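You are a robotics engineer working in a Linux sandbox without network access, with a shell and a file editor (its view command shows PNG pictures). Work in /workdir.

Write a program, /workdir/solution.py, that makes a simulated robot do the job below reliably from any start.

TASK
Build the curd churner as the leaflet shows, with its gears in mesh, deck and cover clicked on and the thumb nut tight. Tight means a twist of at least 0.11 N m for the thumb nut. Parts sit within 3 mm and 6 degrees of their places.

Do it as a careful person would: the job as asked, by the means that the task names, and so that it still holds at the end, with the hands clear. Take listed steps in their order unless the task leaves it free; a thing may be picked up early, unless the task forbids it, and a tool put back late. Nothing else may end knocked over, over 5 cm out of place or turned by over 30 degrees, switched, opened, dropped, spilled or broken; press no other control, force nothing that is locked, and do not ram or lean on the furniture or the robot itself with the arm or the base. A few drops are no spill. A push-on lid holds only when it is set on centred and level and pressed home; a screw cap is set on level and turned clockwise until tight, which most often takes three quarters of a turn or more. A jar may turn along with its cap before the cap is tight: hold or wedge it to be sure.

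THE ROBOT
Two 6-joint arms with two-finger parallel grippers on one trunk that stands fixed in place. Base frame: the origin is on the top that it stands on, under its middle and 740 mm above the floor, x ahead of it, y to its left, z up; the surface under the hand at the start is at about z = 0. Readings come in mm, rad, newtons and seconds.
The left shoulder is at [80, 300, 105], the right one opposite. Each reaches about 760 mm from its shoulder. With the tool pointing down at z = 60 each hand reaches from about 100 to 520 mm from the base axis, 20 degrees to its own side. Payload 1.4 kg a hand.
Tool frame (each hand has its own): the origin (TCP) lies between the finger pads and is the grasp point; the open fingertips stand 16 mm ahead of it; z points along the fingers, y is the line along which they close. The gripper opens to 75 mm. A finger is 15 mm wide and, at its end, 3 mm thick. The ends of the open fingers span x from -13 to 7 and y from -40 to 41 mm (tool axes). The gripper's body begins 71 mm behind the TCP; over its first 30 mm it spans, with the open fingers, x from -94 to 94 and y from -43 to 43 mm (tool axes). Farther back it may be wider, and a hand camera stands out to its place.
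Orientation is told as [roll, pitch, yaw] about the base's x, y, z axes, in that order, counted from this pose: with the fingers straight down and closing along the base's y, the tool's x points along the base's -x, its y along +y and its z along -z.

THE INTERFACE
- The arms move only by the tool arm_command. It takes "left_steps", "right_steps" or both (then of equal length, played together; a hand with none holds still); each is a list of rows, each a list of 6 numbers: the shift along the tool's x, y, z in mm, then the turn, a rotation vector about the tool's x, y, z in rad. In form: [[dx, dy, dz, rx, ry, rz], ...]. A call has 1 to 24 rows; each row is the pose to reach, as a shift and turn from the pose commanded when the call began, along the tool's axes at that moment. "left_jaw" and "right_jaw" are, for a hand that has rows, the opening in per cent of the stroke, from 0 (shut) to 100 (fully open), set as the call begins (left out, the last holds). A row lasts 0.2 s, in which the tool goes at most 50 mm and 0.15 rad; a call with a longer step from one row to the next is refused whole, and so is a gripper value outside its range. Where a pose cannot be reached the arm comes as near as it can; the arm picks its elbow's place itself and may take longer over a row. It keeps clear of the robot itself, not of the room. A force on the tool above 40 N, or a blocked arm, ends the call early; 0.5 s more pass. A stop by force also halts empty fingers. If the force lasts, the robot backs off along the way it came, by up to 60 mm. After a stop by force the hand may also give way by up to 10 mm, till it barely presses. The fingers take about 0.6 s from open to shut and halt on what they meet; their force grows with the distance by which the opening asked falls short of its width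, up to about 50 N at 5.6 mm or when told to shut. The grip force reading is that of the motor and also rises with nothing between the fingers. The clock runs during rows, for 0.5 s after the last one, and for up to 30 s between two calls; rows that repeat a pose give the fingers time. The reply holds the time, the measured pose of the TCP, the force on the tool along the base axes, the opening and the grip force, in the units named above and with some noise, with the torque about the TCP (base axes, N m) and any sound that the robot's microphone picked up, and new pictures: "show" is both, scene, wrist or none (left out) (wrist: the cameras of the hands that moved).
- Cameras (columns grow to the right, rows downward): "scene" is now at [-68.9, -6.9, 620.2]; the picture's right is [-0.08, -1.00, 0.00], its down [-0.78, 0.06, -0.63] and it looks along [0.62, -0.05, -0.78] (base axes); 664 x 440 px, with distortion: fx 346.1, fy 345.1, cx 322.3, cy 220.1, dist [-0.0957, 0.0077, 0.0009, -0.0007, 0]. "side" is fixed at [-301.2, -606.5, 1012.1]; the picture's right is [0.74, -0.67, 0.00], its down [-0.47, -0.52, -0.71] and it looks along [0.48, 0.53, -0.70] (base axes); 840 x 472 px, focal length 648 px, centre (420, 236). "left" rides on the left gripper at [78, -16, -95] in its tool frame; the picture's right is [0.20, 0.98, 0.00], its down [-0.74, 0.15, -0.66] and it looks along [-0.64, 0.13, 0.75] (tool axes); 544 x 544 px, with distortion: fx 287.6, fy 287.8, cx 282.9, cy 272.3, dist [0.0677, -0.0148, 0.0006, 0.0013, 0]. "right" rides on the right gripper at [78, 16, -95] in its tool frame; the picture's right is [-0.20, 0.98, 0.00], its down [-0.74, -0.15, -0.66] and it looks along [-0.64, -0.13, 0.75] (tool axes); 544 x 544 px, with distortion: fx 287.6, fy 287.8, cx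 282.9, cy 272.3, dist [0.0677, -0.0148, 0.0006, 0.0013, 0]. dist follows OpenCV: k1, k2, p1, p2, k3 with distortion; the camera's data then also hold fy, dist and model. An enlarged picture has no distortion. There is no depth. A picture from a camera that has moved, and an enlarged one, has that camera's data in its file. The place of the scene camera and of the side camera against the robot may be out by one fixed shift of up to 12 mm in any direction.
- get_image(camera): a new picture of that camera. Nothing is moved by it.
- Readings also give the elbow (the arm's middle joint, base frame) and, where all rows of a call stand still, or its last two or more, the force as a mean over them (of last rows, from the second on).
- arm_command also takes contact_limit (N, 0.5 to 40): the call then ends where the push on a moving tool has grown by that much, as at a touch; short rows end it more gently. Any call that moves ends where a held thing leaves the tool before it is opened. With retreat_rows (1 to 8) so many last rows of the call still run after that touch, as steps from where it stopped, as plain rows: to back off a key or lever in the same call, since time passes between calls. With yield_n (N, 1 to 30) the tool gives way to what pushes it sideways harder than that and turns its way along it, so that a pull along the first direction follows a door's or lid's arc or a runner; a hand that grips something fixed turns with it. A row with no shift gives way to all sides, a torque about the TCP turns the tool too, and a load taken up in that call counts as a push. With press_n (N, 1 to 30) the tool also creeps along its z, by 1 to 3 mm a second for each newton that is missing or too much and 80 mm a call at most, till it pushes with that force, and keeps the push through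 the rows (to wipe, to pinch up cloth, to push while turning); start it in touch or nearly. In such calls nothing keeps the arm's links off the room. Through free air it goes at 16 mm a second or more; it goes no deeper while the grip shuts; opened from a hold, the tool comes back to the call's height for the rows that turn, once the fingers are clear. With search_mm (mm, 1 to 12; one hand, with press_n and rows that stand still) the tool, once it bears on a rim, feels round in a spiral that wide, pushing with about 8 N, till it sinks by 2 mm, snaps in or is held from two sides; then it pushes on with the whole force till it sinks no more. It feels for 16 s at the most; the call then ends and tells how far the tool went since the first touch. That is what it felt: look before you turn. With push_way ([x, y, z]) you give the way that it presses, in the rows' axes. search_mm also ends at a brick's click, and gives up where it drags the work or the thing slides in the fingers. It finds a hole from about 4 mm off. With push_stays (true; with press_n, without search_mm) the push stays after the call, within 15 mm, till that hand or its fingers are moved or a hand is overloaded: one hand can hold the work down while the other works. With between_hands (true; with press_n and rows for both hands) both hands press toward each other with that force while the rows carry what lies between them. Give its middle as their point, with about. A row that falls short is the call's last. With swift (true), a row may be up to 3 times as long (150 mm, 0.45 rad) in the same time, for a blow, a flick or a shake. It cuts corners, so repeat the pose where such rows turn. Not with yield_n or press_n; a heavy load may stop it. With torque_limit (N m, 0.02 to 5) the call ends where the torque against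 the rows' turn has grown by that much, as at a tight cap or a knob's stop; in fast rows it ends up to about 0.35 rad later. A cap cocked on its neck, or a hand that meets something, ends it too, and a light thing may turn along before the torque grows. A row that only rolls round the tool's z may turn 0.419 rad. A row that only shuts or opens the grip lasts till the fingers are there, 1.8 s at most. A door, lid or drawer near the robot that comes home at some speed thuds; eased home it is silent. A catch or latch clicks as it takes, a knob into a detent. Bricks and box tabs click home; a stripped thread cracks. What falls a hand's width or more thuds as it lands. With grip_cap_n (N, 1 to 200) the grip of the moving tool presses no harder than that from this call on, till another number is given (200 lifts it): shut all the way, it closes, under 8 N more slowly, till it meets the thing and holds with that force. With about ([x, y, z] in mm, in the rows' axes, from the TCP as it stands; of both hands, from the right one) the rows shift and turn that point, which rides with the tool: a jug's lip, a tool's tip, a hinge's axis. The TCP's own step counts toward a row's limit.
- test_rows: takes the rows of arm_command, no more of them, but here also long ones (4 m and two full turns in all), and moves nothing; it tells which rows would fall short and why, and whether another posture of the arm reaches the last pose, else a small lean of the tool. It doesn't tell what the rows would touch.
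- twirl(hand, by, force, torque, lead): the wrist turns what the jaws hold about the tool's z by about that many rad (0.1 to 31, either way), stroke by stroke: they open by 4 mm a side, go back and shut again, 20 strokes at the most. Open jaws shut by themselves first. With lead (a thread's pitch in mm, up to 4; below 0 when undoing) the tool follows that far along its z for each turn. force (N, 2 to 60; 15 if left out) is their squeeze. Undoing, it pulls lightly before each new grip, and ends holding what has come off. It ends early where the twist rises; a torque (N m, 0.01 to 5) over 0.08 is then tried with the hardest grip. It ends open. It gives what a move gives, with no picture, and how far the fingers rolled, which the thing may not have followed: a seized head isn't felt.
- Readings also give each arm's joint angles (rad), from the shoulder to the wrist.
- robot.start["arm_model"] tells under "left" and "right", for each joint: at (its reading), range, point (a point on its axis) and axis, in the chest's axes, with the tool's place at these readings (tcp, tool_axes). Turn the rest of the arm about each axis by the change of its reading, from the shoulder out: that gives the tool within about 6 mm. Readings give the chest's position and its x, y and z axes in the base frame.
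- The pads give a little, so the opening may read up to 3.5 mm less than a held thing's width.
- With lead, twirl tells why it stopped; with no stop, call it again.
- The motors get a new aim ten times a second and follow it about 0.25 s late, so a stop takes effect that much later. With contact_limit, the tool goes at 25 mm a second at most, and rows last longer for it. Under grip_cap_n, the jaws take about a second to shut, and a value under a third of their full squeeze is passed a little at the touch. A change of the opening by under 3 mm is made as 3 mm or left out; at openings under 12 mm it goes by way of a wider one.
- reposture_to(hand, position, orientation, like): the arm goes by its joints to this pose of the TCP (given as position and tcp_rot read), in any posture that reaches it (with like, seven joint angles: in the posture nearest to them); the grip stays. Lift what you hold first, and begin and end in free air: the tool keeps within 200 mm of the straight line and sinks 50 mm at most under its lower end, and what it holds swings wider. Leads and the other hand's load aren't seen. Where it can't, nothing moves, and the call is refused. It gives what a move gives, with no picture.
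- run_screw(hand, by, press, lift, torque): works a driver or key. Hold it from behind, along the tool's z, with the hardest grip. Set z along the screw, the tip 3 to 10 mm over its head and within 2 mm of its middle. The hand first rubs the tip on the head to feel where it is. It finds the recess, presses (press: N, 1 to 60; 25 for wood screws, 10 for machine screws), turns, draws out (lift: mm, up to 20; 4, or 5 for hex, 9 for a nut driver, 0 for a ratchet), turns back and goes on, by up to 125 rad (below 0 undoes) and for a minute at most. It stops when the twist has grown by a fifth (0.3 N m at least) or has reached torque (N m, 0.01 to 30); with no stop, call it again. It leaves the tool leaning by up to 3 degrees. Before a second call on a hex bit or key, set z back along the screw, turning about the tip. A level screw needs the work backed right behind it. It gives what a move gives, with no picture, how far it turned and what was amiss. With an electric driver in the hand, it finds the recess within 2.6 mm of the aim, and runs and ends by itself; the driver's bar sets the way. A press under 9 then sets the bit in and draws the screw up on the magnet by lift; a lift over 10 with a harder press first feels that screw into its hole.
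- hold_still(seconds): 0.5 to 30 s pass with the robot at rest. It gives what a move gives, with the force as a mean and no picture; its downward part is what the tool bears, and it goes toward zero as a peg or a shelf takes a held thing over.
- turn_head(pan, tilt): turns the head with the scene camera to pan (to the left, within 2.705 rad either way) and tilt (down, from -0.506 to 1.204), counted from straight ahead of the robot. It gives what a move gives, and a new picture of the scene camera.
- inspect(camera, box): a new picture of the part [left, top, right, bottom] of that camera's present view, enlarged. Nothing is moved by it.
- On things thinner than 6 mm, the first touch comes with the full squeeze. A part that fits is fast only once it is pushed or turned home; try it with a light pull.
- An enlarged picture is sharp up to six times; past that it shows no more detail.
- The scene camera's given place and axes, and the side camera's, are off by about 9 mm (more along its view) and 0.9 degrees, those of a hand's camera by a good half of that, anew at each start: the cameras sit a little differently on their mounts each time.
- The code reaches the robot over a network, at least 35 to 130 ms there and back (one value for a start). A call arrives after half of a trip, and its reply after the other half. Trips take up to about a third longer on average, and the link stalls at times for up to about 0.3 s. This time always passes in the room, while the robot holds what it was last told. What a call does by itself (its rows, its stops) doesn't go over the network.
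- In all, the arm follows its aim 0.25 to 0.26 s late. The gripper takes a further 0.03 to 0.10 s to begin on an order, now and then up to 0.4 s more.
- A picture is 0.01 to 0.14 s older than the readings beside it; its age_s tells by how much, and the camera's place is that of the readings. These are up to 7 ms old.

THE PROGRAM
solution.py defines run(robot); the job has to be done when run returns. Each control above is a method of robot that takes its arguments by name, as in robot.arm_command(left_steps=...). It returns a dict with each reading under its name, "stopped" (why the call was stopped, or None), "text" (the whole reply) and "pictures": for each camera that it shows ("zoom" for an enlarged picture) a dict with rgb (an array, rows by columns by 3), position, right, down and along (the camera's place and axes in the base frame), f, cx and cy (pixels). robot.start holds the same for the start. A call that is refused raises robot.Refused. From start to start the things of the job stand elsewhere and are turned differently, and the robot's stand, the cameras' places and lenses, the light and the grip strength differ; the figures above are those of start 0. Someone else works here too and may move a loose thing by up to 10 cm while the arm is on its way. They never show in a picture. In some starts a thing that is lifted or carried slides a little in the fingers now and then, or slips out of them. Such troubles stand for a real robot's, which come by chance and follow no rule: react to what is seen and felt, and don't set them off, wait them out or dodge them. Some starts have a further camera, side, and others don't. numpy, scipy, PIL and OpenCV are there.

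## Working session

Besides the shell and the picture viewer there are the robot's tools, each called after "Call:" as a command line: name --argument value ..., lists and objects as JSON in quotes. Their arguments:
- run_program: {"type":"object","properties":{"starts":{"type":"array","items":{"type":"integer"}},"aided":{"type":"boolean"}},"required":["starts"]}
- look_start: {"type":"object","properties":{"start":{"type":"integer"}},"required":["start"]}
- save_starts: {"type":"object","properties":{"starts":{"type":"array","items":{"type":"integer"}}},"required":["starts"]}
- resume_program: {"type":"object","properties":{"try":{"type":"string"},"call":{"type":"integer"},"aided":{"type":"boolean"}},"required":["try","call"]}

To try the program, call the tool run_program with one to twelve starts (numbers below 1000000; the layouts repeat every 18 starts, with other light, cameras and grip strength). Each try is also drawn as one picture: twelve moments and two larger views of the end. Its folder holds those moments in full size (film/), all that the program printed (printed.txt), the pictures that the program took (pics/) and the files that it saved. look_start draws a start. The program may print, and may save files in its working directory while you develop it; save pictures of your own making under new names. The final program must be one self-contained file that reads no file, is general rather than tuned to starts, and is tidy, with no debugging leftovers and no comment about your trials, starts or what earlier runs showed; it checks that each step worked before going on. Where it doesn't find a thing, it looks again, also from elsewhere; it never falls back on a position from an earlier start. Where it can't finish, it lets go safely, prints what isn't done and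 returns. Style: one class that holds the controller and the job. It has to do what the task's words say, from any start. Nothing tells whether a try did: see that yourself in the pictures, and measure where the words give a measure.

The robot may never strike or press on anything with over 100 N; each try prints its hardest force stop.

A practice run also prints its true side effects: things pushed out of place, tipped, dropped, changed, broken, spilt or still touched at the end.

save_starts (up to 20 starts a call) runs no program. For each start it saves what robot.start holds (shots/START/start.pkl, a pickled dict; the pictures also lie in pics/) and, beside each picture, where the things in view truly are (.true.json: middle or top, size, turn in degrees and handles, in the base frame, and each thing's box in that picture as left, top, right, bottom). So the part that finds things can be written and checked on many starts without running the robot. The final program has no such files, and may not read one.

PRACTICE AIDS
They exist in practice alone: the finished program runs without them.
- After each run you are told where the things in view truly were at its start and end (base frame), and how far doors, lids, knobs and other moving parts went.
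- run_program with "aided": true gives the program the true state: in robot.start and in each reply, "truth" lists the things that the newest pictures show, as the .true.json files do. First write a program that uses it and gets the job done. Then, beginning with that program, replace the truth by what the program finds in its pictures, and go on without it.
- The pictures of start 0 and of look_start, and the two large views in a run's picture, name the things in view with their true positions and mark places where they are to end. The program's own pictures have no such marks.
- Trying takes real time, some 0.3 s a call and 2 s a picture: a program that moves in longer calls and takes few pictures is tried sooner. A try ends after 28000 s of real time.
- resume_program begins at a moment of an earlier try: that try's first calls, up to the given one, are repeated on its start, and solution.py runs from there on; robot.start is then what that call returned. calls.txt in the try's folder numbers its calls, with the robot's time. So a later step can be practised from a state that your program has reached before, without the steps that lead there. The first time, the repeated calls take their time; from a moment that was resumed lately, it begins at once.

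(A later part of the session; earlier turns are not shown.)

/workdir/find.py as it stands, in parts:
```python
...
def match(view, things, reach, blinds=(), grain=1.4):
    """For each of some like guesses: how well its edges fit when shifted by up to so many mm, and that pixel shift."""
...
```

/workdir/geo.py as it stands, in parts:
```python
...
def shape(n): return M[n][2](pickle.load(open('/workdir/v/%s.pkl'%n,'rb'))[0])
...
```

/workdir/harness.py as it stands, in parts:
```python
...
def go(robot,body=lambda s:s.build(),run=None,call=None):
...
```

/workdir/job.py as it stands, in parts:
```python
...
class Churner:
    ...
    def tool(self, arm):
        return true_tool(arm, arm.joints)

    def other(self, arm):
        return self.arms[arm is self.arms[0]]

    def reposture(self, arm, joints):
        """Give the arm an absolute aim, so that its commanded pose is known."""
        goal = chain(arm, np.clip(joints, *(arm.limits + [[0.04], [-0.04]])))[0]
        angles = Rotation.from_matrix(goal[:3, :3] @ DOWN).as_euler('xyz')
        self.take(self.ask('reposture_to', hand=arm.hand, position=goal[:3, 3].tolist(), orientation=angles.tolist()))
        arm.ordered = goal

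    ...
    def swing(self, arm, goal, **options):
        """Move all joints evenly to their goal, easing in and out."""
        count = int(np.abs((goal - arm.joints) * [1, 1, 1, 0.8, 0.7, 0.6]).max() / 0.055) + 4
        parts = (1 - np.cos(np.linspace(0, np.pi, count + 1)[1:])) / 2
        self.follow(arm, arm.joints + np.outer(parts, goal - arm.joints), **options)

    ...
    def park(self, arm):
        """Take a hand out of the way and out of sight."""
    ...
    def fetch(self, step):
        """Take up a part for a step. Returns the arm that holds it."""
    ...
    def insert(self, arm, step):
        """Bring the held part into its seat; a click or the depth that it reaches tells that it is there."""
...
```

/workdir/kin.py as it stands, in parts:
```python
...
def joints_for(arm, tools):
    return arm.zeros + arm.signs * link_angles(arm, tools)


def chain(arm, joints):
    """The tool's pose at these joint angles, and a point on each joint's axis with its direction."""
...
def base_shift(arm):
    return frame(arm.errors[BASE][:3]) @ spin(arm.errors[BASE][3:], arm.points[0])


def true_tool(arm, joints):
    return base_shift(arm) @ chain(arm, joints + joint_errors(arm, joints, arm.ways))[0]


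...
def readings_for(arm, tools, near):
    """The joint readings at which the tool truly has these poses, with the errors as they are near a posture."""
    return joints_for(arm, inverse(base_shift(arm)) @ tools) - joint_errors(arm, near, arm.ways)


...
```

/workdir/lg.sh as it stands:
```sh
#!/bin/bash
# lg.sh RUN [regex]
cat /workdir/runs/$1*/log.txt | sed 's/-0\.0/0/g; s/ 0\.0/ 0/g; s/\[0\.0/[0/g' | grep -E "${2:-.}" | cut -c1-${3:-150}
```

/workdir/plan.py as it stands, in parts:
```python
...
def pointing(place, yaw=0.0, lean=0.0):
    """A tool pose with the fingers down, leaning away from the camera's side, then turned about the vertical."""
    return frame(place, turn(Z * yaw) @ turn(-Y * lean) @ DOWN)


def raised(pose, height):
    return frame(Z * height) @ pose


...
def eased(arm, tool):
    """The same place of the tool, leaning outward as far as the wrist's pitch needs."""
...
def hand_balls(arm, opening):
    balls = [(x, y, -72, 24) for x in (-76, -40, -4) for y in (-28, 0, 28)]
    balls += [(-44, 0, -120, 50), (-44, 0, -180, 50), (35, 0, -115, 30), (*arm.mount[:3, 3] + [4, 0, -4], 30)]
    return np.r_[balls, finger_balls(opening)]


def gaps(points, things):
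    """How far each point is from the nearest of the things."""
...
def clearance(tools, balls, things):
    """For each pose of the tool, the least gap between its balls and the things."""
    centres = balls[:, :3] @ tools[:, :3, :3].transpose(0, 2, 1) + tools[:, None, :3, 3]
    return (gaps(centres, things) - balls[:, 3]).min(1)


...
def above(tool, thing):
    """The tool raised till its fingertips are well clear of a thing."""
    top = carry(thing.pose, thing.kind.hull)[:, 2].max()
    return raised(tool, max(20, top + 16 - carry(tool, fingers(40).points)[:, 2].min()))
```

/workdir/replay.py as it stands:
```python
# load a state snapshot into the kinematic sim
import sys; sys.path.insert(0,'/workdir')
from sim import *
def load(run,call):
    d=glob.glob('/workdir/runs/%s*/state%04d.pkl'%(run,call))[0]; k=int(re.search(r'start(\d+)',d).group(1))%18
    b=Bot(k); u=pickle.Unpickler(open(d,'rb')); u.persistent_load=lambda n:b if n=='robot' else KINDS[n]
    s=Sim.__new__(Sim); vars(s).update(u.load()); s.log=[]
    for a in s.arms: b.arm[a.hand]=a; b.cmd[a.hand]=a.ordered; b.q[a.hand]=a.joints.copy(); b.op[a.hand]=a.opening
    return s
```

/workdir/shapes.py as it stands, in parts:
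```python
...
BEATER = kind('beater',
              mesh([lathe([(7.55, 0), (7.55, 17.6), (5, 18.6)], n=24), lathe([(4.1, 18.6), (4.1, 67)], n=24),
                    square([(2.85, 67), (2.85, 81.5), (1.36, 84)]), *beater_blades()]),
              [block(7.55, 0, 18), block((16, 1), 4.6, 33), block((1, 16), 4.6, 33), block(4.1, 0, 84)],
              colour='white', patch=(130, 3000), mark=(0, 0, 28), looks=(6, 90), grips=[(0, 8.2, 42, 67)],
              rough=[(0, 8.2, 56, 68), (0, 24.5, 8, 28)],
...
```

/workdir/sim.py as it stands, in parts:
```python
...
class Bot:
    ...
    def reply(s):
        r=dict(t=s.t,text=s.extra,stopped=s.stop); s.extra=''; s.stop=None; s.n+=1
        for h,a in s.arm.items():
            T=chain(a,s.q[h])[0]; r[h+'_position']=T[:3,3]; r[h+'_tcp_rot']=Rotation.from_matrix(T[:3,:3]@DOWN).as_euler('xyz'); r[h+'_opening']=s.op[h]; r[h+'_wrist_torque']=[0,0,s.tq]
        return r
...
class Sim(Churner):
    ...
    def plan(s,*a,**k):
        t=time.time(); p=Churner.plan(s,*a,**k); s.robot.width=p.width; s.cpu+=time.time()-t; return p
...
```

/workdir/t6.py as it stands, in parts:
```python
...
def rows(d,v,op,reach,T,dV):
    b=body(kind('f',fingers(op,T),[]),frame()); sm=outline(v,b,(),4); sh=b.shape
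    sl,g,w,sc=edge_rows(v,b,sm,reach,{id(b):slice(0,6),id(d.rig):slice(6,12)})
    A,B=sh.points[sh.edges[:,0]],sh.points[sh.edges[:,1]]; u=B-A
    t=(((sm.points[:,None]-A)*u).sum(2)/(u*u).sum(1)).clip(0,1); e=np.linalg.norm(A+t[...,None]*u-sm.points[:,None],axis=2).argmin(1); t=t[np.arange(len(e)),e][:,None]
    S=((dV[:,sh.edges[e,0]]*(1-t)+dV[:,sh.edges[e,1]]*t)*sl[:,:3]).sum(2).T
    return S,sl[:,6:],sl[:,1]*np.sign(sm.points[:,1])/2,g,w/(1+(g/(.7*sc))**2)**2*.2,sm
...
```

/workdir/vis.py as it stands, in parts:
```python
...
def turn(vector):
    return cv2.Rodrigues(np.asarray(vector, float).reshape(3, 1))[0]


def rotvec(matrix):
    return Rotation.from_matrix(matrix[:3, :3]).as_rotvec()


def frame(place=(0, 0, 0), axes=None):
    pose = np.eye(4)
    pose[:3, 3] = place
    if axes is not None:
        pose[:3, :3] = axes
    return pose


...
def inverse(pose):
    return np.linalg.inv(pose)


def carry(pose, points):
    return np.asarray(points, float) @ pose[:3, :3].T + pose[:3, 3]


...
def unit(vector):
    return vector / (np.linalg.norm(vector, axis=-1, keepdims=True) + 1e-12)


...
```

```bash
cd /workdir && for s in 55 57 59 62 66 69; do echo == $s; ./lg.sh 036_start$s '.' 170 | grep -B3 -A0 TROUBLE | cut -c1-170; done; for s in 55 57 59 61 62 66 69 70; do echo == $s $(./lg.sh 036_start$s 'crank0|t[0-9]+ crank' 40 | cut -d' ' -f3,4); done
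```

```text
== 55
#345 t567 o067 grip cover 76/602 [0.9 0 -0.6 0.1 -0.1 0.1]
#349 t577 o068 grip cover 75/598 [0.1 0 0 0 0.1 0]
#352 t577 o069 look jar 9/945,72/612 28/954,56/174 17/568,34/110 [-1.3 -2.7 -1.8 -1.1 0.9 -0.1 0.7 0.8 0 1.0]
#352 t577 TROUBLE the jar is not where it was
== 57
#441 t692 SNAP
#441 t692 STEP crank left True 6.86 18.60 25.00
#448 t717 o087 look crank 7/563 [-2.5 0.7 -2.0 0.3 0.9 0.1 3.2 -3.1 0 -1.8]
#448 t717 TROUBLE the crank is not where it was
== 59
#85 t188 SNAP
#85 t188 STEP beater left True 2.55 8.20 10.00
#88 t195 o019 look beater 2/541 [-0.1 1.2 -0.5 0.5 0.2 0.1 0.1 -4.0 0 1.0]
#88 t195 TROUBLE the beater is not where it was
== 62
#82 t182 SNAP
#82 t182 STEP beater left True 2.09 8.20 5.00
#85 t190 o019 look beater 6/567 [1.8 0.7 0 0.2 -0.7 0 -3.5 -1.7 0 -2.6]
#85 t190 TROUBLE the beater is not where it was
== 66
#416 t648 SNAP
#416 t648 STEP crank left True 5.36 18.60 20.00
#420 t663 o083 look crank 2/621 [0 0 0.1 0 0 0 0.1 -0.2 0 0.1]
#420 t663 TROUBLE the crank is not where it was
== 69
#270 t469 SNAP
#270 t469 STEP small gear right True 3.55 15 15.00
#275 t482 o051 look small gear 12/902 [-0.7 -0.5 -0.2 -0.1 0.2 0 1.9 -0.2 0 1.1]
#275 t482 TROUBLE the small gear is not where it was
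== 55 crank0 -0.80 crank 6.98 crank 1.16
== 57 crank0 -5.05 crank 6.29 crank -0.31
== 59 crank0 -1.58 crank 7.09 crank 1.61
== 61 crank0 5.42 crank 10.85 crank 0.64
== 62 crank0 4.30 crank 9.35 crank 0.57
== 66 crank0 1.58 crank 7.54 crank 1.26
== 69 crank0 3.35 crank 7.93 crank 0.46
== 70 crank0 4.73 crank 9.88 crank 1.85
```

```bash
cd /workdir && for s in 58 64 68; do echo == $s; ./lg.sh 036_start$s 'STEP|TROUBLE|STOP|found (jar|beater)|heard|SETDOWN|gripped|look beater|grip beater' 140 | cut -c1-140 | tail -22; done
```

```text
== 58
#50 t152 gripped 6.70 8.20
#52 t154 o012 grip beater 73/425 [0.2 0.7 -0.7 -0.2 0.4 0]
#52 t154 SETDOWN [314.4 351.5 9.0] 00
#59 t169 STEP beater left True 2.16 8.20 10.00
#62 t174 o013 look beater 84/550 82/146 [0 -0.1 0.3 0 -0.1 0.1 3.4 -0.9 0 -0.7]
#66 t178 o014 look beater 82/544 [0.1 0 -0.1 0 0 0 0 -0.3 0 -0.1]
#68 t181 gripped 6.60 8.20
#70 t182 o015 grip beater 79/455 [0 -0.1 -0.6 -0.2 -0.1 0.4]
#76 t201 o016 grip beater 75/452 [0 -0.1 0.1 0.1 0.1 -0.2]
#82 t206 o018 grip beater 71/452 [-0.2 0 0.6 0.1 0.3 0]
#99 t219 STEP beater right False 7.03 8.20 60.00
#102 t235 TROUBLE there is no clear way for the right hand
#115 t249 found jar 0.72 [302.7 31.7 44.1] 02
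#115 t249 found beater 0.78 [103.0 76.6 12.6] 89.14
#115 t249 STEP beater right False 7.00 8.20 60.00
#121 t283 o023 look beater 79/554 [1.1 -0.8 -2.2 -0.3 0 -0.1 -0.6 0.1 1.4 0]
#125 t288 o024 look beater 82/614 [0.2 0.1 -0.3 0 0 0 -0.4 -0.3 0.2 -0.2]
#130 t294 gripped 6.60 8.20
#132 t295 o025 grip beater 81/360 [-1.1 -0.2 -0.7 0.1 -0.7 0.4]
#132 t295 SETDOWN [271.6 -148.3 9.0] 00
#132 t295 TROUBLE there is no clear way for the right hand
#133 t298 TROUBLE there is no clear way for the right hand
== 64
#88 t208 o019 look beater 77/517 [0.9 -1.1 -1.8 -0.3 0 0 -0.3 0.3 0.8 -0.4]
#92 t212 o020 look beater 78/453 [0.2 -0.3 -0.4 -0.1 0 0 -0.2 0.2 0.3 0]
#97 t218 gripped 00 8.20
#97 t218 TROUBLE the fingers have missed the beater
#111 t236 found jar 0.43 [450.4 -18.8 44.2] 05
#111 t236 found beater 0.73 [152.4 222.2 12.4] 89.42
#117 t259 found jar 0.17 [380.8 49.7 44.1] 01
#125 t279 found jar 00
#135 t299 found jar 00
#142 t311 found jar 0.20 [475.1 -29.1 44.1] 02
#151 t332 found jar 00
#160 t354 found jar 00
#166 t374 TROUBLE the jar is not found
#177 t382 found jar 0.43 [450.4 -18.9 44.2] 05
#177 t382 found beater 0.71 [152.5 222.2 12.0] 90.22
#183 t404 found jar 0.18 [380.2 51.4 44.1] 03
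#191 t424 found jar 0.37 [457.1 3.3 44.1] 00
#200 t443 found jar 00
#207 t456 found jar 00
#216 t476 found jar 00
#225 t501 found jar 00
#225 t501 TROUBLE there is no clear way for the right hand
== 68
#55 t150 o012 grip beater 77/462 [0.2 -0.4 -0.5 -0.1 0.1 0.1]
#61 t167 o013 grip beater 77/464 [0.1 0 -0.1 -0.1 0.1 -0.5]
#67 t172 o015 grip beater 70/457 [-0.2 0 0.5 0 0.3 -0.1]
#83 t184 STEP beater left False 50.32 8.20 84.00
#87 t194 o019 look beater 75/420 71/133 [0.6 0.2 0.1 -0.1 -0.3 0 -0.1 -0.8 1.0 -1.8]
#91 t197 o020 look beater 76/411 68/129 [0.1 0.1 0 -0.1 0 0 0.1 0.2 -0.3 0.2]
#96 t203 gripped 00 8.20
#96 t203 TROUBLE the fingers have missed the beater
#112 t220 found jar 0.77 [342.7 86.3 44.2] 0.10
#112 t220 found beater 0.79 [149.7 357.3 11.5] 92.49
#112 t220 STEP beater left False 48.51 8.20 90.00
#116 t237 o022 look beater 76/473 74/140 [0.2 0.3 0.3 0.2 0.1 0 0.3 0.7 -0.8 2.1]
#120 t243 o023 look beater 79/381 76/147 [0.1 0 -0.1 0 -0.1 0 0.1 0.1 -0.2 0]
#125 t249 gripped 00 8.20
#125 t249 TROUBLE the fingers have missed the beater
#138 t257 found jar 0.77 [342.7 86.3 44.2] 0.10
#138 t257 found beater 0.79 [149.0 356.3 12.4] 89.45
#138 t257 STEP beater left False 53.94 24.50 108.00
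#143 t277 o025 look beater 73/399 73/141 [0.4 -0.1 -0.1 -0.1 -0.3 0 0.1 -0.3 0.3 -0.8]
#148 t282 o026 look beater 74/458 [0.1 0 0.1 0.1 -0.1 0 -0.3 -0.1 -0.5 0.1]
#153 t289 gripped 00 24.50
#153 t289 TROUBLE the fingers have missed the beater
```

```bash
cd /workdir && cat > st.py <<'EOF'
# stack overlays: st.py scale files...
import sys,cv2,numpy as np,glob
f=float(sys.argv[1]); ims=[cv2.resize(cv2.imread(g),None,fx=f,fy=f,interpolation=cv2.INTER_AREA) for p in sys.argv[2:] for g in sorted(glob.glob(p))]
W=max(1300,max(i.shape[1] for i in ims)); rows=[[]]
for i in ims:
    if sum(j.shape[1] for j in rows[-1])+i.shape[1]>W: rows.append([])
    rows[-1].append(i)
o=[]
for r in rows:
    H=max(i.shape[0] for i in r); h=np.hstack([np.pad(i,((0,H-i.shape[0]),(0,0),(0,0))) for i in r]); o.append(np.pad(h,((0,0),(0,W-h.shape[1]),(0,0))))
cv2.imwrite('/workdir/v/a.png',np.vstack(o))
EOF
python st.py 0.62 runs/036_start55/o069* 'runs/036_start55/o070*' runs/036_start64/o017* runs/036_start64/o020* runs/036_start64/o021*  runs/036_start68/o020*; ./lg.sh 036_start55 'found|TROUBLE|STEP' | sed -n '/TROUBLE/,+6p'; ./lg.sh 036_start64 . 160 | sed -n '/#7[0-9]/,/#97/p' | uniq
```

```text
#352 t577 TROUBLE the jar is not where it was
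#368 t605 found jar 0.77 [348.1 -19.6 74.1] 03
#368 t605 found crank 0.87 [190.7 197.4 15.0] 1.66
#368 t605 found thumb nut 0.60 [480.7 -303.7 16.3] 00
#417 t665 STEP crank right True 5.74 18.60 15.00
#467 t745 STEP thumb nut right True 3.45 26 20.00
#70 t177 off [-0.2 0.7 5.8 0.2 0 0]
#72 t180 press 3 [-1.1 -0.1 2.8]
#73 t181 off [0.2 1.0 0.6 0.2 -0.1 0]
#78 t185 o017 look jar 65/1146 61/968 76/911 [0.3 -0.2 -0.3 -0.1 0 -0.1 -0.2 0 0 0]
#81 t185 o018 seat beater 64/496 56/352 74/224 [0.1 -0.3 0.3 0.1 -0.2 0.3 62.5 63.0 63.0 25.2]
#81 t185 SNAP
#81 t185 STEP beater right False 8.46 8.20 60.00
#88 t208 o019 look beater 77/517 [0.9 -1.1 -1.8 -0.3 0 0 -0.3 0.3 0.8 -0.4]
#92 t212 o020 look beater 78/453 [0.2 -0.3 -0.4 -0.1 0 0 -0.2 0.2 0.3 0]
#97 t218 gripped 00 8.20
```

View /workdir/v/a.png

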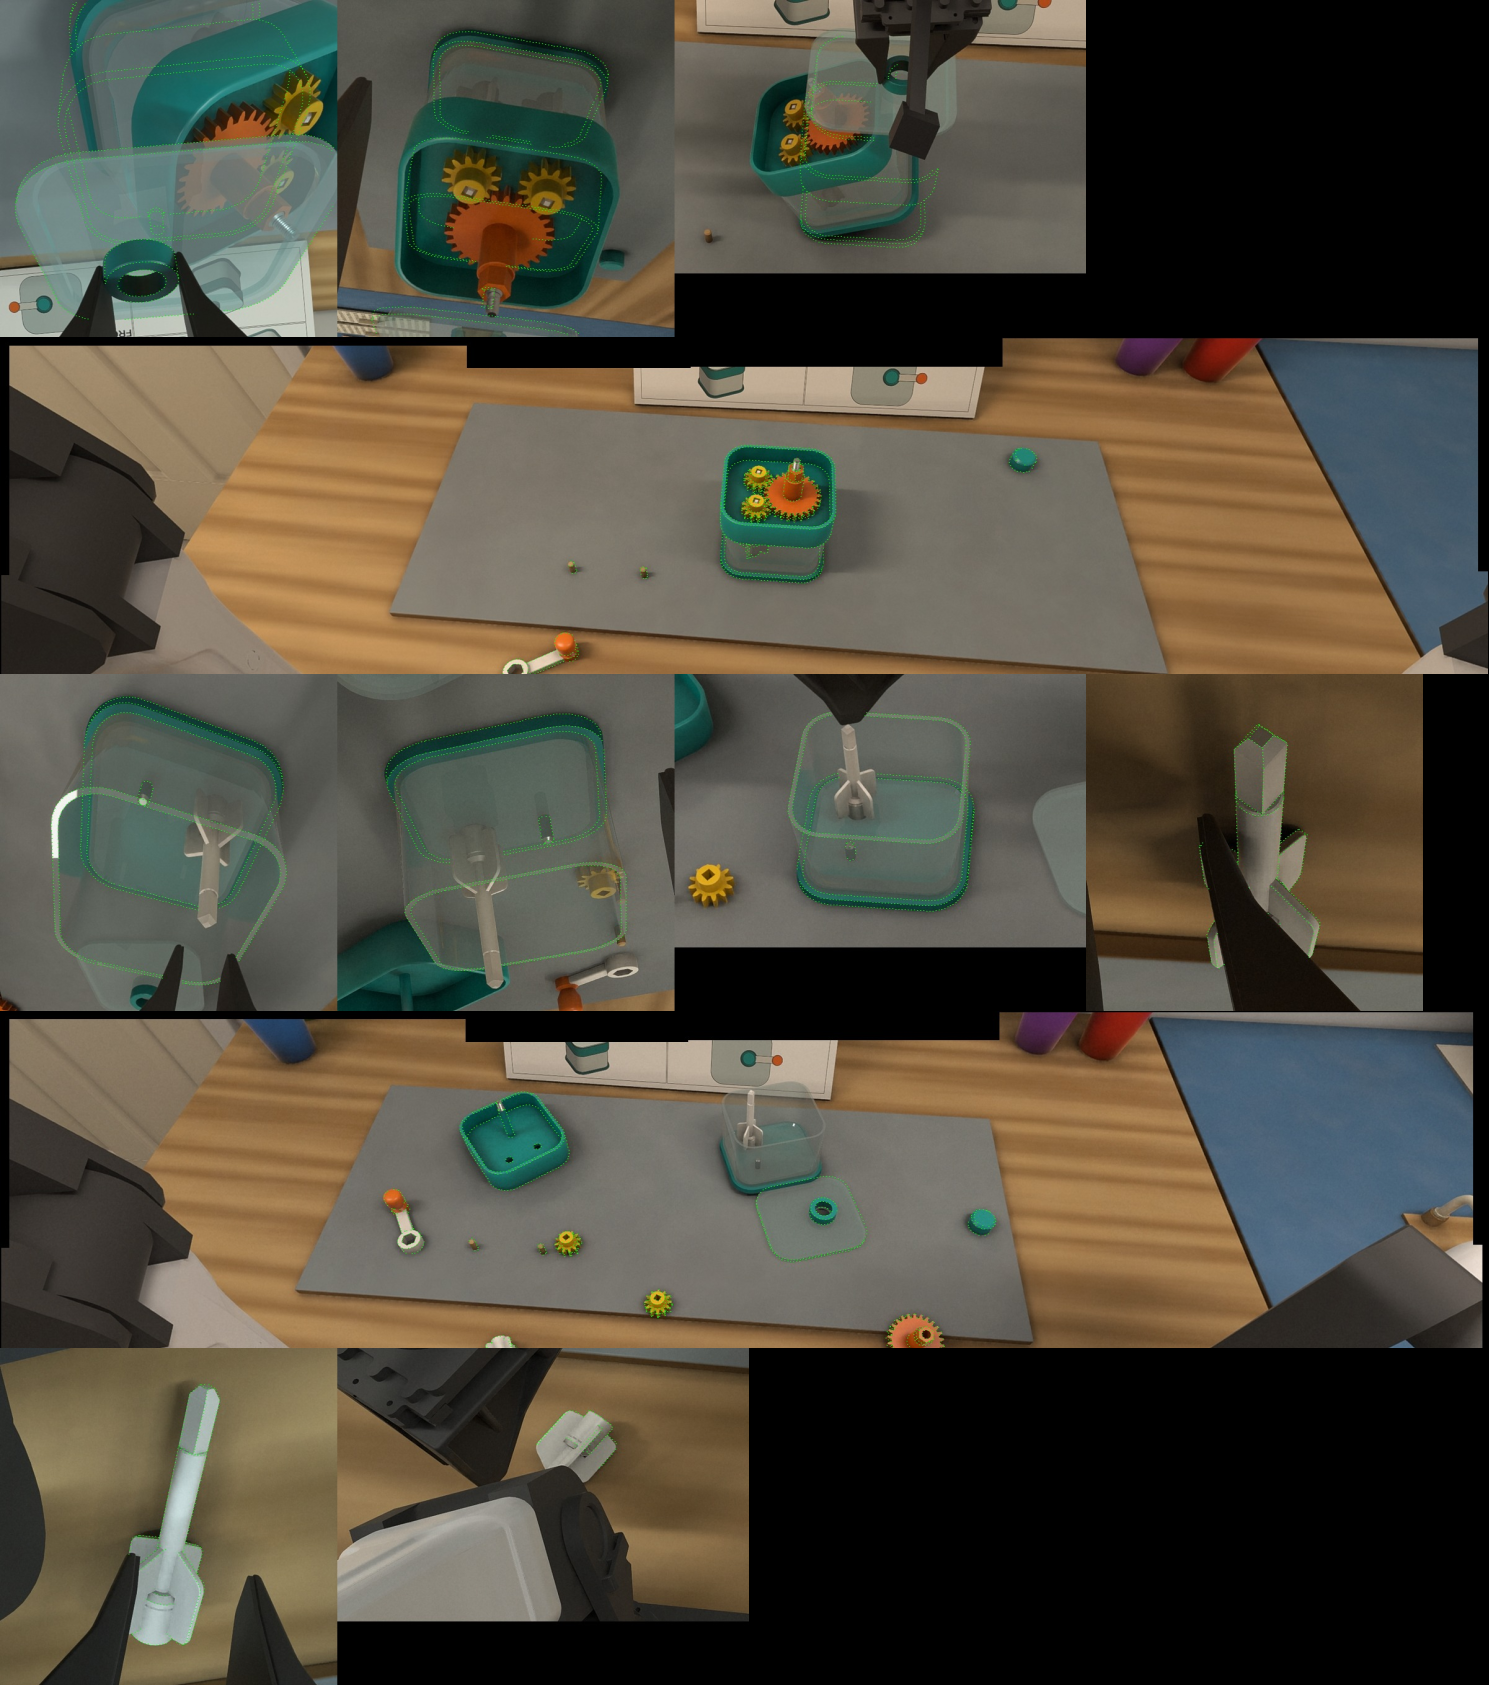

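```bash
cd /workdir && cat > t21.py <<'EOF'
from replay import *
out=[]
for run,call in (('036_start68',83),('036_start68',112),('036_start68',138),('036_start64',81),('036_start58',99)):
    s=load(run,call); st=s.steps[1]; p=s.plan([t for t in s.loose if t.kind is BEATER],st); a=p.arm
    q=readings_for(a,p.tool,a.joints); q0=readings_for(a,above(p.tool,p.thing),a.joints)
    print(run,call,a.hand,p.width,p.tool[:3,3],p.tool[:3,2]*10,np.degrees(q),np.degrees(a.limits).round() if not out else '')
    out.append((a.hand,q0,q))
pickle.dump(out,open('v/probe.pkl','wb'))
EOF
python t21.py; cat > solution.py <<'EOF'
import sys; sys.path.insert(0,'/workdir')
from harness import *
def body(s):
    for arm in s.arms: s.park(arm)
    for hand,q0,q in pickle.load(open('/workdir/v/probe.pkl','rb')):
        arm=s.arms[hand=='right']
        rows=[inverse(arm.ordered)@chain(arm,x)[0] for x in (q0+[0,-.1,-.1,0,0,0],q0,q)]
        r=s.robot.test_rows(**{hand+'_steps':[[*x[:3,3].tolist(),*rotvec(x).tolist()] for x in rows]})
        print({k:v for k,v in r.items() if k not in('pictures',) and not k.startswith(('left','right','chest','head'))})
def run(robot): go(robot,body)
EOF
```

```text
036_start68 83 left 8.2 [135.3 361.7  21.6] [  0.7  -0.3 -10. ] [-24.3 -35.4 151.7  61.6  87.1 -49. ] [[-148.  -88.    2.  -88.    2. -118.]
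 [ 173.  118.  175.   88.  178.  118.]]
036_start68 112 left 8.2 [136.9 363.8  19.2] [  0.4  -0.2 -10. ] [-22.1 -32.8 151.8  60.8  88.7 -50.4] 
036_start68 138 left 24.5 [173.4 345.5  20.2] [-2.9  1.3 -9.5] [ -2.1  -1.5 137.8  62.1  97.9 -26.2] 
036_start64 81 right 8.2 [136.3 214.   19.8] [ 4.4  2.2 -8.7] [ 87.2  50.1  56.4  55.7 114.9  56.3] 
036_start58 99 right 8.2 [85.2 79.3 20. ] [ 4.8 -0.7 -8.7] [ 94.1  31.4  87.   66.3 118.1 104.6] 
```

Call:
run_program --starts '[68]'

```text
start 68: the program ran to its end; ended at 17 s after 9 calls; force stops 0; side effects: none; picture: runs/037_start68/film.png
truly, at the start (base frame, mm): churner beater middle [147.0, 356.0, 12.0], turned -114.0 degrees; small gear middle [218.0, 66.0, 14.0], turned 19.0 degrees; churner beater middle [229.0, 215.0, 51.0], turned 51.0 degrees; small gear middle [316.0, -157.0, 18.0], turned -123.0 degrees; big gear middle [243.0, -200.0, 32.0], turned -170.0 degrees; churner crank middle [274.0, 433.0, 24.0], turned -124.0 degrees; gear deck middle [395.0, 219.0, 43.0], turned -78.0 degrees; gear cover middle [473.0, 40.0, 18.0], turned 98.0 degrees; thumb nut middle [472.0, -175.0, 17.0], turned -58.0 degrees; churner jar middle [345.0, 90.0, 44.0], turned -90.0 degrees; churner work board middle [375.0, 90.0, 12.0], turned -90.0 degrees; purple stock tumbler middle [680.0, -375.0, 45.0], turned 90.0 degrees; churner leaflet middle [648.0, 90.0, 133.0], turned -90.0 degrees; red stock tumbler middle [675.0, -460.0, 45.0], turned 90.0 degrees; blue stock tumbler middle [585.0, 625.0, 45.0], turned 90.0 degrees; yellow stock tumbler middle [685.0, 555.0, 45.0], turned 90.0 degrees
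truly, at the end (base frame, mm): churner beater middle [147.0, 356.0, 12.0], turned -114.0 degrees; small gear middle [218.0, 66.0, 14.0], turned 19.0 degrees; churner beater middle [229.0, 215.0, 51.0], turned 51.0 degrees; small gear middle [316.0, -157.0, 18.0], turned -123.0 degrees; big gear middle [243.0, -200.0, 32.0], turned -170.0 degrees; churner crank middle [274.0, 433.0, 24.0], turned -124.0 degrees; gear deck middle [395.0, 219.0, 43.0], turned -78.0 degrees; gear cover middle [473.0, 40.0, 18.0], turned 98.0 degrees; thumb nut middle [472.0, -175.0, 17.0], turned -58.0 degrees
{'stopped': None, 'text': "left hand would fall short: row 2, 3 (row 2: the arm would meet the robot's body; short by 44.0 mm and 0.227 rad; no clear posture reaches the last pose from here; it does with the tool turned by [-0.471, 0.209, -0.035] rad about the base axes)"}
{'stopped': None, 'text': "left hand would fall short: row 2, 3 (row 2: the arm would meet the robot's body; short by 44.0 mm and 0.227 rad; no clear posture reaches the last pose from here; it does with the tool turned by [-0.454, 0.244, -0.017] rad about the base axes)"}
{'stopped': None, 'text': 'every row is in reach', 'every row is in reach': ''}
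{'stopped': None, 'text': 'right hand would fall short: row 1, 2, 3 (row 1: joint 4 at its end (1 is at the shoulder); short by 689.0 mm and 1.868 rad; no clear posture reaches the last pose from here)'}
{'stopped': None, 'text': 'right hand would fall short: row 1, 2, 3 (row 1: joint 4 at its end (1 is at the shoulder); short by 555.0 mm and 1.274 rad; another posture of the arm reaches the last pose)'}
calls 9 real 18
```

```bash
cd /workdir && python st.py 0.7 runs/036_start68/o025* runs/036_start68/o026* runs/036_start64/o019* runs/036_start64/film/0[5-8]*; ls runs/036_start64/film; cat > t22.py <<'EOF'
from replay import *
import json
for run,call,hand in (('036_start68',138,'left'),('036_start64',81,'right')):
    s=load(run,call); st=s.steps[1]; p=s.plan([t for t in s.loose if t.kind is BEATER],st); a=p.arm
    print(run,'plan',p.tool[:3,3],np.degrees(readings_for(a,raised(p.tool,4),a.joints)))
    fs=sorted(glob.glob('runs/%s/pics/*.json'%run))
    for f in fs[-4:] if call==138 else fs[74:92]:
        j=json.load(open(f)); 
        if j['position'][2]<400:
            l,_,r=np.linalg.svd(np.array([j[n] for n in('right','down','along')]).T); T=frame(j['position'],l@r)@inverse(a.mount); q=joints_for(a,T)
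            print(f[-14:],true_tool(a,q)[:3,3],np.degrees(q))
EOF
python t22.py
```

```text
00_0s.png
01_24s.png
02_57s.png
03_88s.png
04_121s.png
05_144s.png
06_183s.png
07_216s.png
08_287s.png
09_362s.png
10_427s.png
11_502s.png
036_start68 plan [173.4 345.5  20.2] [ -2.1  -2.  137.2  63.2  97.9 -26.2]
/169_zoom.json [138.  404.2 133.2] [-25.7 -32.6 127.   83.7  97.  -62.3]
/174_zoom.json [108.5 465.3 169.6] [ -65.5  -32.6  117.5   86.9   83.4 -110.2]
036_start64 plan [136.3 214.   19.8] [ 87.2  50.   55.6  56.6 114.9  56.3]
/190_zoom.json [ 32.6 -94.6 205.6] [100.1  -7.7  92.   87.6  93.3  13. ]
/191_zoom.json [ 32.6 -94.6 205.5] [100.1  -7.7  92.   87.6  93.3  13. ]
/214_zoom.json [nan nan nan] [69.8  nan  nan  nan 99.6 71.3]
/215_zoom.json [nan nan nan] [69.8  nan  nan  nan 99.6 71.4]
/216_zoom.json [nan nan nan] [69.8  nan  nan  nan 99.6 71.4]
/217_zoom.json [nan nan nan] [69.8  nan  nan  nan 99.6 71.4]
/222_zoom.json [ 143.9 -169.5  188.5] [ 65.4 -19.3 105.5  87.5  94.9   2. ]
/223_zoom.json [ 143.9 -169.5  188.5] [ 65.4 -19.3 105.5  87.5  94.9   2. ]
/224_zoom.json [ 143.9 -169.5  188.5] [ 65.4 -19.3 105.5  87.5  94.9   2. ]
/225_zoom.json [ 143.9 -169.5  188.5] [ 65.4 -19.3 105.5  87.5  94.9   2. ]
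```

View /workdir/v/a.png

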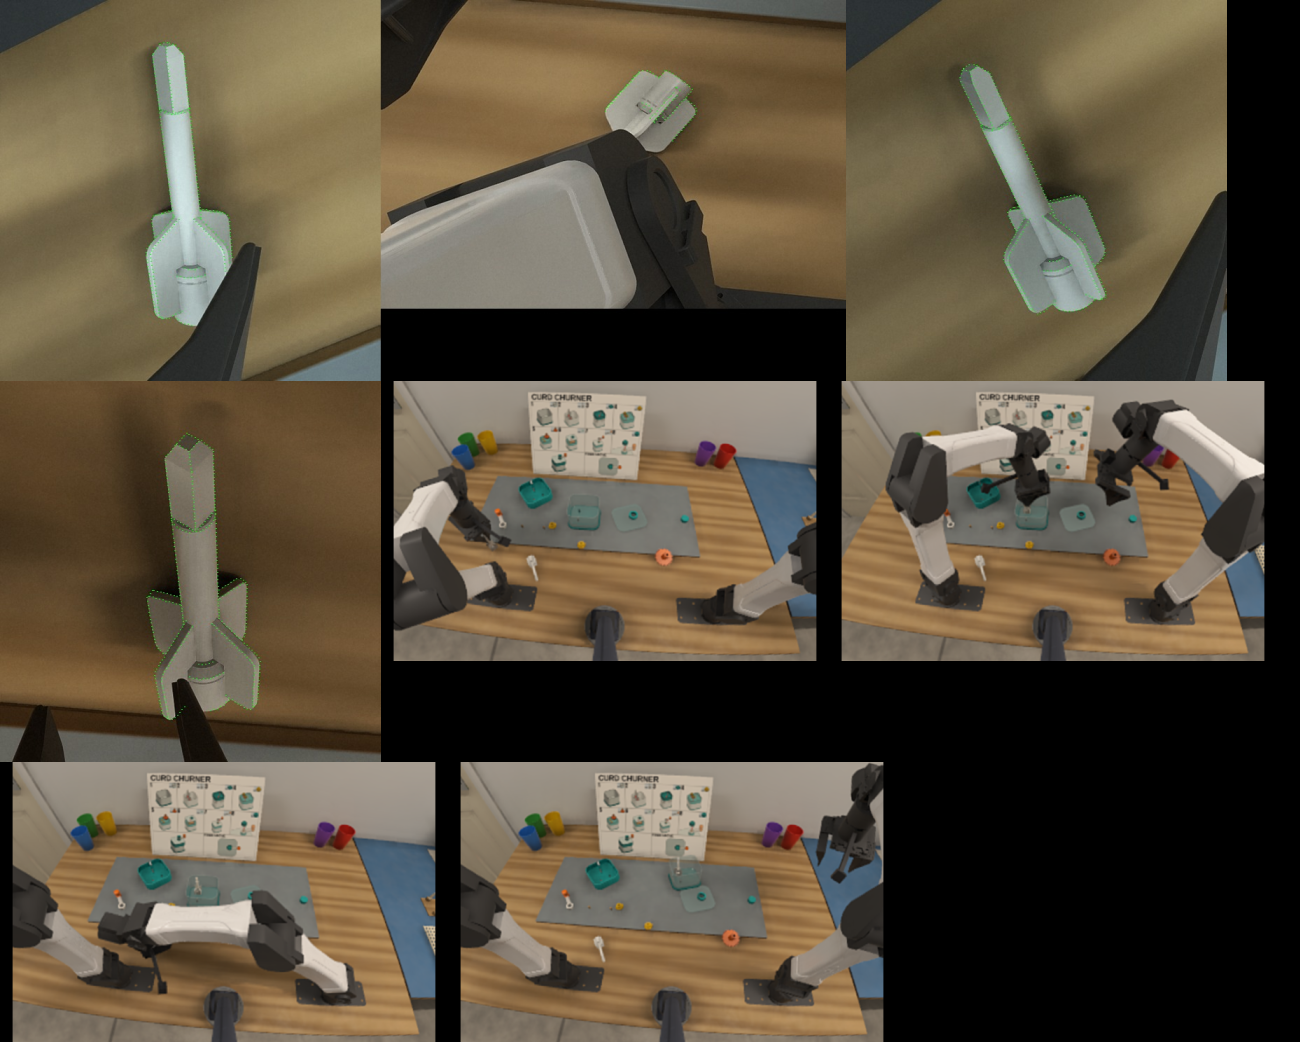

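```bash
cd /workdir && cat >> replay.py <<'EOF'
import itertools
def audit(s,tr,things,n0=0,op=40):
    for (n,h),g in itertools.groupby(tr,key=lambda e:e[:2]):
        a=s.arms[h=='right']; Q=[e[2] for e in g]; T=np.array([true_tool(a,q) for q in Q]); c=clearance(T,hand_balls(a,op),things); L=[]
        for q in Q:
            t,p,_=chain(a,q); st=[*p[1:4],carry(t,a.wrist)]
            L.append([gaps(carry(base_shift(a),np.linspace(u,v,12)),things).min() for u,v in zip(st,st[1:])])
        print(n+n0,h,len(Q),T[0,:3,3],T[-1,:3,3],'hand %.0f'%c.min(),'links',np.min(L,0),np.degrees(Q[-1]))
EOF
cat > t20.py <<'EOF'
from replay import *
s=load('036_start64',81); tr=[]; ch=[s.jar,s.steps[0].part]
s.robot.trace=lambda h,q:tr.append((s.robot.n,h,q.copy()))
arm=s.fetch(s.steps[1]); arm.held=None; s.jar,s.loose=None,[]
for a in s.arms: s.park(a)
audit(s,tr,ch,82)
EOF
python t20.py; sed -n 95,104p runs/036_start64/calls.txt
```

```text
82 left 24 [368.2 109.7 131.4] [307.  529.  189.1] hand 21 links [200. 200. 200.] [-41.8   8.1  81.5  74.   83.3 -25.4]
83 left 22 [286.6 547.6 192.4] [-33.3 610.  232.3] hand 150 links [200. 200. 200.] [-104.9   -1.5   82.8   73.    89.9   -0.1]
84 right 24 [ 350.2 -139.3  168.8] [140.4 211.1 124.6] hand 59 links [200. 200. 200.] [ 86.3  48.7  34.7  74.6 114.5  54.5]
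85 right 2 [135.5 214.  123.7] [133.8 215.1 123.5] hand 150 links [200. 200. 200.] [ 87.2  49.3  33.9  74.7 115.2  56.3]
86 right 8 [133.9 215.2 110.7] [133.8 214.9  57.6] hand 147 links [200. 200. 200.] [ 87.2  49.8  47.5  64.3 115.   56.3]
87 right 2 [133.7 214.8  57.4] [133.7 214.8  57.4] hand 147 links [200. 200. 200.] [ 87.2  49.8  47.5  64.3 115.   56.3]
88 right 6 [133.7 214.7  48.4] [133.9 214.5  24.3] hand 134 links [200. 200. 200.] [ 87.2  49.6  55.5  56.6 115.   56.3]
89 right 2 [133.9 214.3  20. ] [133.9 214.3  20. ] hand 133 links [200. 200. 200.] [ 87.2  49.6  56.5  55.6 115.   56.5]
90 right 4 [133.9 214.3  20. ] [133.9 214.3  20. ] hand 133 links [200. 200. 200.] [ 87.2  49.6  56.5  55.6 115.   56.5]
91 right 4 [133.8 214.5  26.7] [133.7 214.5  38.8] hand 135 links [200. 200. 200.] [ 87.2  49.5  52.3  59.9 115.   56.5]
92 right 12 [133.6 214.7  55.8] [134.1 214.5 169.1] hand 146 links [200. 200. 200.] [ 87.3  49.8  23.   80.9 115.7  56.5]
93 right 24 [135.1 214.4 169.1] [ 488.1 -108.5  208.2] hand 76 links [200. 200. 200.] [ 28.   33.8  41.5  78.5 107.8  39.1]
94 right 24 [ 496.9 -142.3  210.4] [ 140.2 -634.2  232. ] hand 150 links [200. 200. 200.] [-76.8   5.6  74.   74.2  93.8   8.3]
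95 right 16 [ 121.1 -633.9  231.8] [ -12.  -597.8  228. ] hand 150 links [200. 200. 200.] [-104.9   -2.    82.6   73.1   90.1    0. ]
95 215.3 s arm_command
96 216.2 s arm_command
97 217.8 s arm_command
98 219.4 s arm_command
99 221.0 s arm_command
100 223.4 s arm_command
101 226.1 s arm_command
102 231.5 s arm_command
103 235.5 s arm_command
104 235.6 s inspect
```

```bash
cd /workdir && cat > solution.py <<'EOF'
import sys; sys.path.insert(0,'/workdir')
from harness import *
def body(s):
    for arm in s.arms: s.park(arm)
    P=pickle.load(open('/workdir/v/probe.pkl','rb'))
    def rep(tag,arm):
        t=s.reply['text'].split('\n'); print(tag,[l[:260] for l in t if not re.match(r'(t|left_\w+( angles)?|right_\w+( angles)?|chest \w+|head pan, tilt):',l)],s.reply['stopped'],(arm.joints-joints_for(arm,arm.ordered))*1000)
    for hand,q0,q in (P[0],P[2],P[3]):
        arm=s.arms[hand=='right']; up=joints_for(arm,eased(arm,raised(chain(arm,q)[0],130)))
        mid=joints_for(arm,pointing(arm.points[0]*[1,1,0]+turn(Z*(up[0]*arm.signs[0]-arm.zeros[0]*arm.signs[0]))@[280,0,200],np.arctan2(*(chain(arm,q)[0][:2,3]-arm.points[0,:2])[::-1]),.4))
        s.swing(arm,mid,free=False); rep('mid',arm); s.swing(arm,up,free=False); rep('up',arm)
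        s.swing(arm,q0+[0,0,-.03,0,0,0],free=False); rep('q0',arm); s.swing(arm,q+[0,0,-.05,0,0,0],free=False); rep('q',arm)
        s.swing(arm,up,free=False); rep('up',arm); s.swing(arm,mid,free=False); rep('mid',arm); s.reposture(arm,mid); s.park(arm)
import re
def run(robot): go(robot,body)
EOF
```

```text
(no output)
```

Call:
run_program --starts '[0]'

```text
start 0: the program ran to its end; ended at 120 s after 37 calls; force stops 0; side effects: none; picture: runs/038_start0/film.png
truly, at the start (base frame, mm): churner beater middle [257.0, 190.0, 51.0], turned 103.0 degrees; small gear middle [216.0, -131.0, 14.0], turned -146.0 degrees; churner beater middle [276.0, 260.0, 51.0], turned 71.0 degrees; small gear middle [210.0, -4.0, 9.0], turned -151.0 degrees; big gear middle [308.0, -275.0, 32.0], turned -134.0 degrees; churner crank middle [295.0, 344.0, 24.0], turned 93.0 degrees; gear deck middle [464.0, 263.0, 43.0], turned 75.0 degrees; gear cover middle [378.0, -132.0, 18.0], turned -174.0 degrees; thumb nut middle [423.0, -295.0, 17.0], turned -177.0 degrees; churner jar middle [345.0, 40.0, 44.0], turned -90.0 degrees; churner work board middle [375.0, 40.0, 12.0], turned -90.0 degrees; purple stock tumbler middle [680.0, -425.0, 45.0], turned 90.0 degrees; blue stock tumbler middle [585.0, 575.0, 45.0], turned 90.0 degrees; churner leaflet middle [652.0, -38.0, 133.0], turned -90.0 degrees; red stock tumbler middle [675.0, -510.0, 45.0], turned 90.0 degrees; yellow stock tumbler middle [685.0, 505.0, 45.0], turned 90.0 degrees
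truly, at the end (base frame, mm): churner beater middle [257.0, 190.0, 51.0], turned 103.0 degrees; small gear middle [216.0, -131.0, 14.0], turned -146.0 degrees; churner beater middle [276.0, 260.0, 51.0], turned 71.0 degrees; small gear middle [210.0, -4.0, 9.0], turned -151.0 degrees; big gear middle [308.0, -275.0, 32.0], turned -134.0 degrees; churner crank middle [295.0, 344.0, 24.0], turned 93.0 degrees; gear deck middle [464.0, 263.0, 43.0], turned 75.0 degrees; gear cover middle [378.0, -132.0, 18.0], turned -174.0 degrees; thumb nut middle [423.0, -295.0, 17.0], turned -177.0 degrees
robot's body; short by 9.0 mm and 0.017 rad)", "left joints allow a turn about the tool's z of: [0.0, -0.524]"] None [ 149.6 -199.9 -249.1  245.5  122.6  147.7]
up ['left hand out of reach, approached as far as the arm can: row 2 (row 2: joint 4 at its end (1 is at the shoulder); short by 15.0 mm and 0.035 rad)', "left joints allow a turn about the tool's z of: [0.0, -2.094]"] None [311.5  11.6 -91.5  38.7 197.9 277.2]
mid ['left hand out of reach, approached as far as the arm can: row 1 (row 1: joint 4 at its end (1 is at the shoulder); short by 15.0 mm and 0.052 rad)', "left joints allow a turn about the tool's z of: [0.0, -2.094]"] None [ 340.1 -766.1  480.4  262.2  145.5 -805.9]
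mid ["left joints allow a turn about the tool's z of: [2.793, -1.571]"] None [ 1.6  7.1 -3.7 -5.4 -1.  -0.3]
up ["left joints allow a turn about the tool's z of: [0.524, -2.443]"] None [  4.6   9.9 -11.5  -5.   -5.8   7.8]
q0 ["left joints allow a turn about the tool's z of: [1.222, -2.793]"] None [  3.1 -15.4  -0.3   4.5   4.5   8.3]
q ["left joints allow a turn about the tool's z of: [1.222, -0.175]"] None [-5.2 -5.1 -9.5 13.2 -2.3  4.4]
up ["left joints allow a turn about the tool's z of: [0.524, -2.443]"] None [-13.1  -3.3  11.9  -6.9 -13.4 -16.9]
mid ["left joints allow a turn about the tool's z of: [2.793, -1.571]"] None [-1.9 -8.4 13.5  9.   5.6 -7.3]
mid ["right joints allow a turn about the tool's z of: [2.094, -2.269]"] None [-5.6  2.4 -5.9  4.1 -2.6  1.1]
up ["right joints allow a turn about the tool's z of: [1.047, 0.0]"] None [ 5.3 -8.6 -4.1 10.3 -6.4 -5.2]
q0 ['right hand out of reach, approached as far as the arm can: row 1 (row 1: the arm would meet the other arm; short by 6.0 mm and 0.017 rad)', "right joints allow a turn about the tool's z of: [1.047, 0.0]"] None [   8.9  -93.7 -165.7  149.9   13.     4.3]
q ['right hand out of reach, approached as far as the arm can: row 8 (row 8: the arm would meet the other arm; short by 13.0 mm and 0.017 rad)', "right joints allow a turn about the tool's z of: [1.047, 0.0]"] None [  12.4 -117.8 -195.8  194.1   20.8    7.4]
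up ['right hand out of reach, approached as far as the arm can: row 3 (row 3: joint 4 at its end (1 is at the shoulder); short by 25.0 mm and 0.017 rad)', "right joints allow a turn about the tool's z of: [0.0, 0.0]"] None [  21.2   17.7 -346.1  192.8   23.3   21.5]
mid ["right joints allow a turn about the tool's z of: [1.047, -0.698]"] None [  47.6  731.1 -911.8    5.4  440.2  899.3]
calls 37 real 133
```

```bash
cd /workdir
cat > solution.py <<'EOF'
import sys; sys.path.insert(0,'/workdir')
from harness import *
import re
def body(s):
    for arm in s.arms: s.park(arm)
    rng=np.random.default_rng(int(abs(s.reply['left_position'][0])*100)); out=[]; t0=time.time()
    for arm in s.arms:
        mid=joints_for(arm,pointing(arm.points[0]*[1,1,0]+[290,0,215],0,.45)); s.swing(arm,mid); s.reposture(arm,mid); n=0; t0=time.time()
        while n<450 and time.time()-t0<500:
            mode=n%2
            if mode==0: b=rng.uniform(-2,2); r=rng.uniform(60,170); P=arm.points[0]*[1,1,0]+[r*np.cos(b),r*np.sin(b),rng.uniform(15,140)]
            else: P=np.array([rng.uniform(50,190),-arm.side*rng.uniform(-120,300),rng.uniform(15,170)])
            d=unit(np.r_[rng.normal(size=2)*.45,-1]); x=unit(np.cross(d,rng.normal(size=3))); T=frame(P,np.c_[x,np.cross(d,x),d])
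            q=joints_for(arm,T)
            if not np.isfinite(q).all() or (np.minimum(q-arm.limits[0],arm.limits[1]-q)<.08).any(): continue
            if mode==0: a=mid.copy(); a[[0,5]]=q[[0,5]]; a[0]=np.clip(a[0],-1,1)
            else:
                a=q.copy(); a[0]-=arm.side*.6*np.sign(arm.side*(q[0]-mid[0]))
            Q=np.r_[np.linspace(mid,a,7)[1:],np.linspace(a,q,19)[1:]]
            rows=[inverse(arm.ordered)@chain(arm,x)[0] for x in Q]
            try: t=s.robot.test_rows(**{arm.hand+'_steps':[[*x[:3,3].tolist(),*rotvec(x).tolist()] for x in rows]})['text']
            except s.robot.Refused as e: t='REF '+str(e)
            out.append((arm.hand,mode,Q,t,s.other(arm).joints,arm.opening)); n+=1
        s.park(arm)
    pickle.dump((s.arms,out),open('probe.pkl','wb')); print(len(out))
def run(robot): go(robot,body)
EOF
```

```text
(no output)
```

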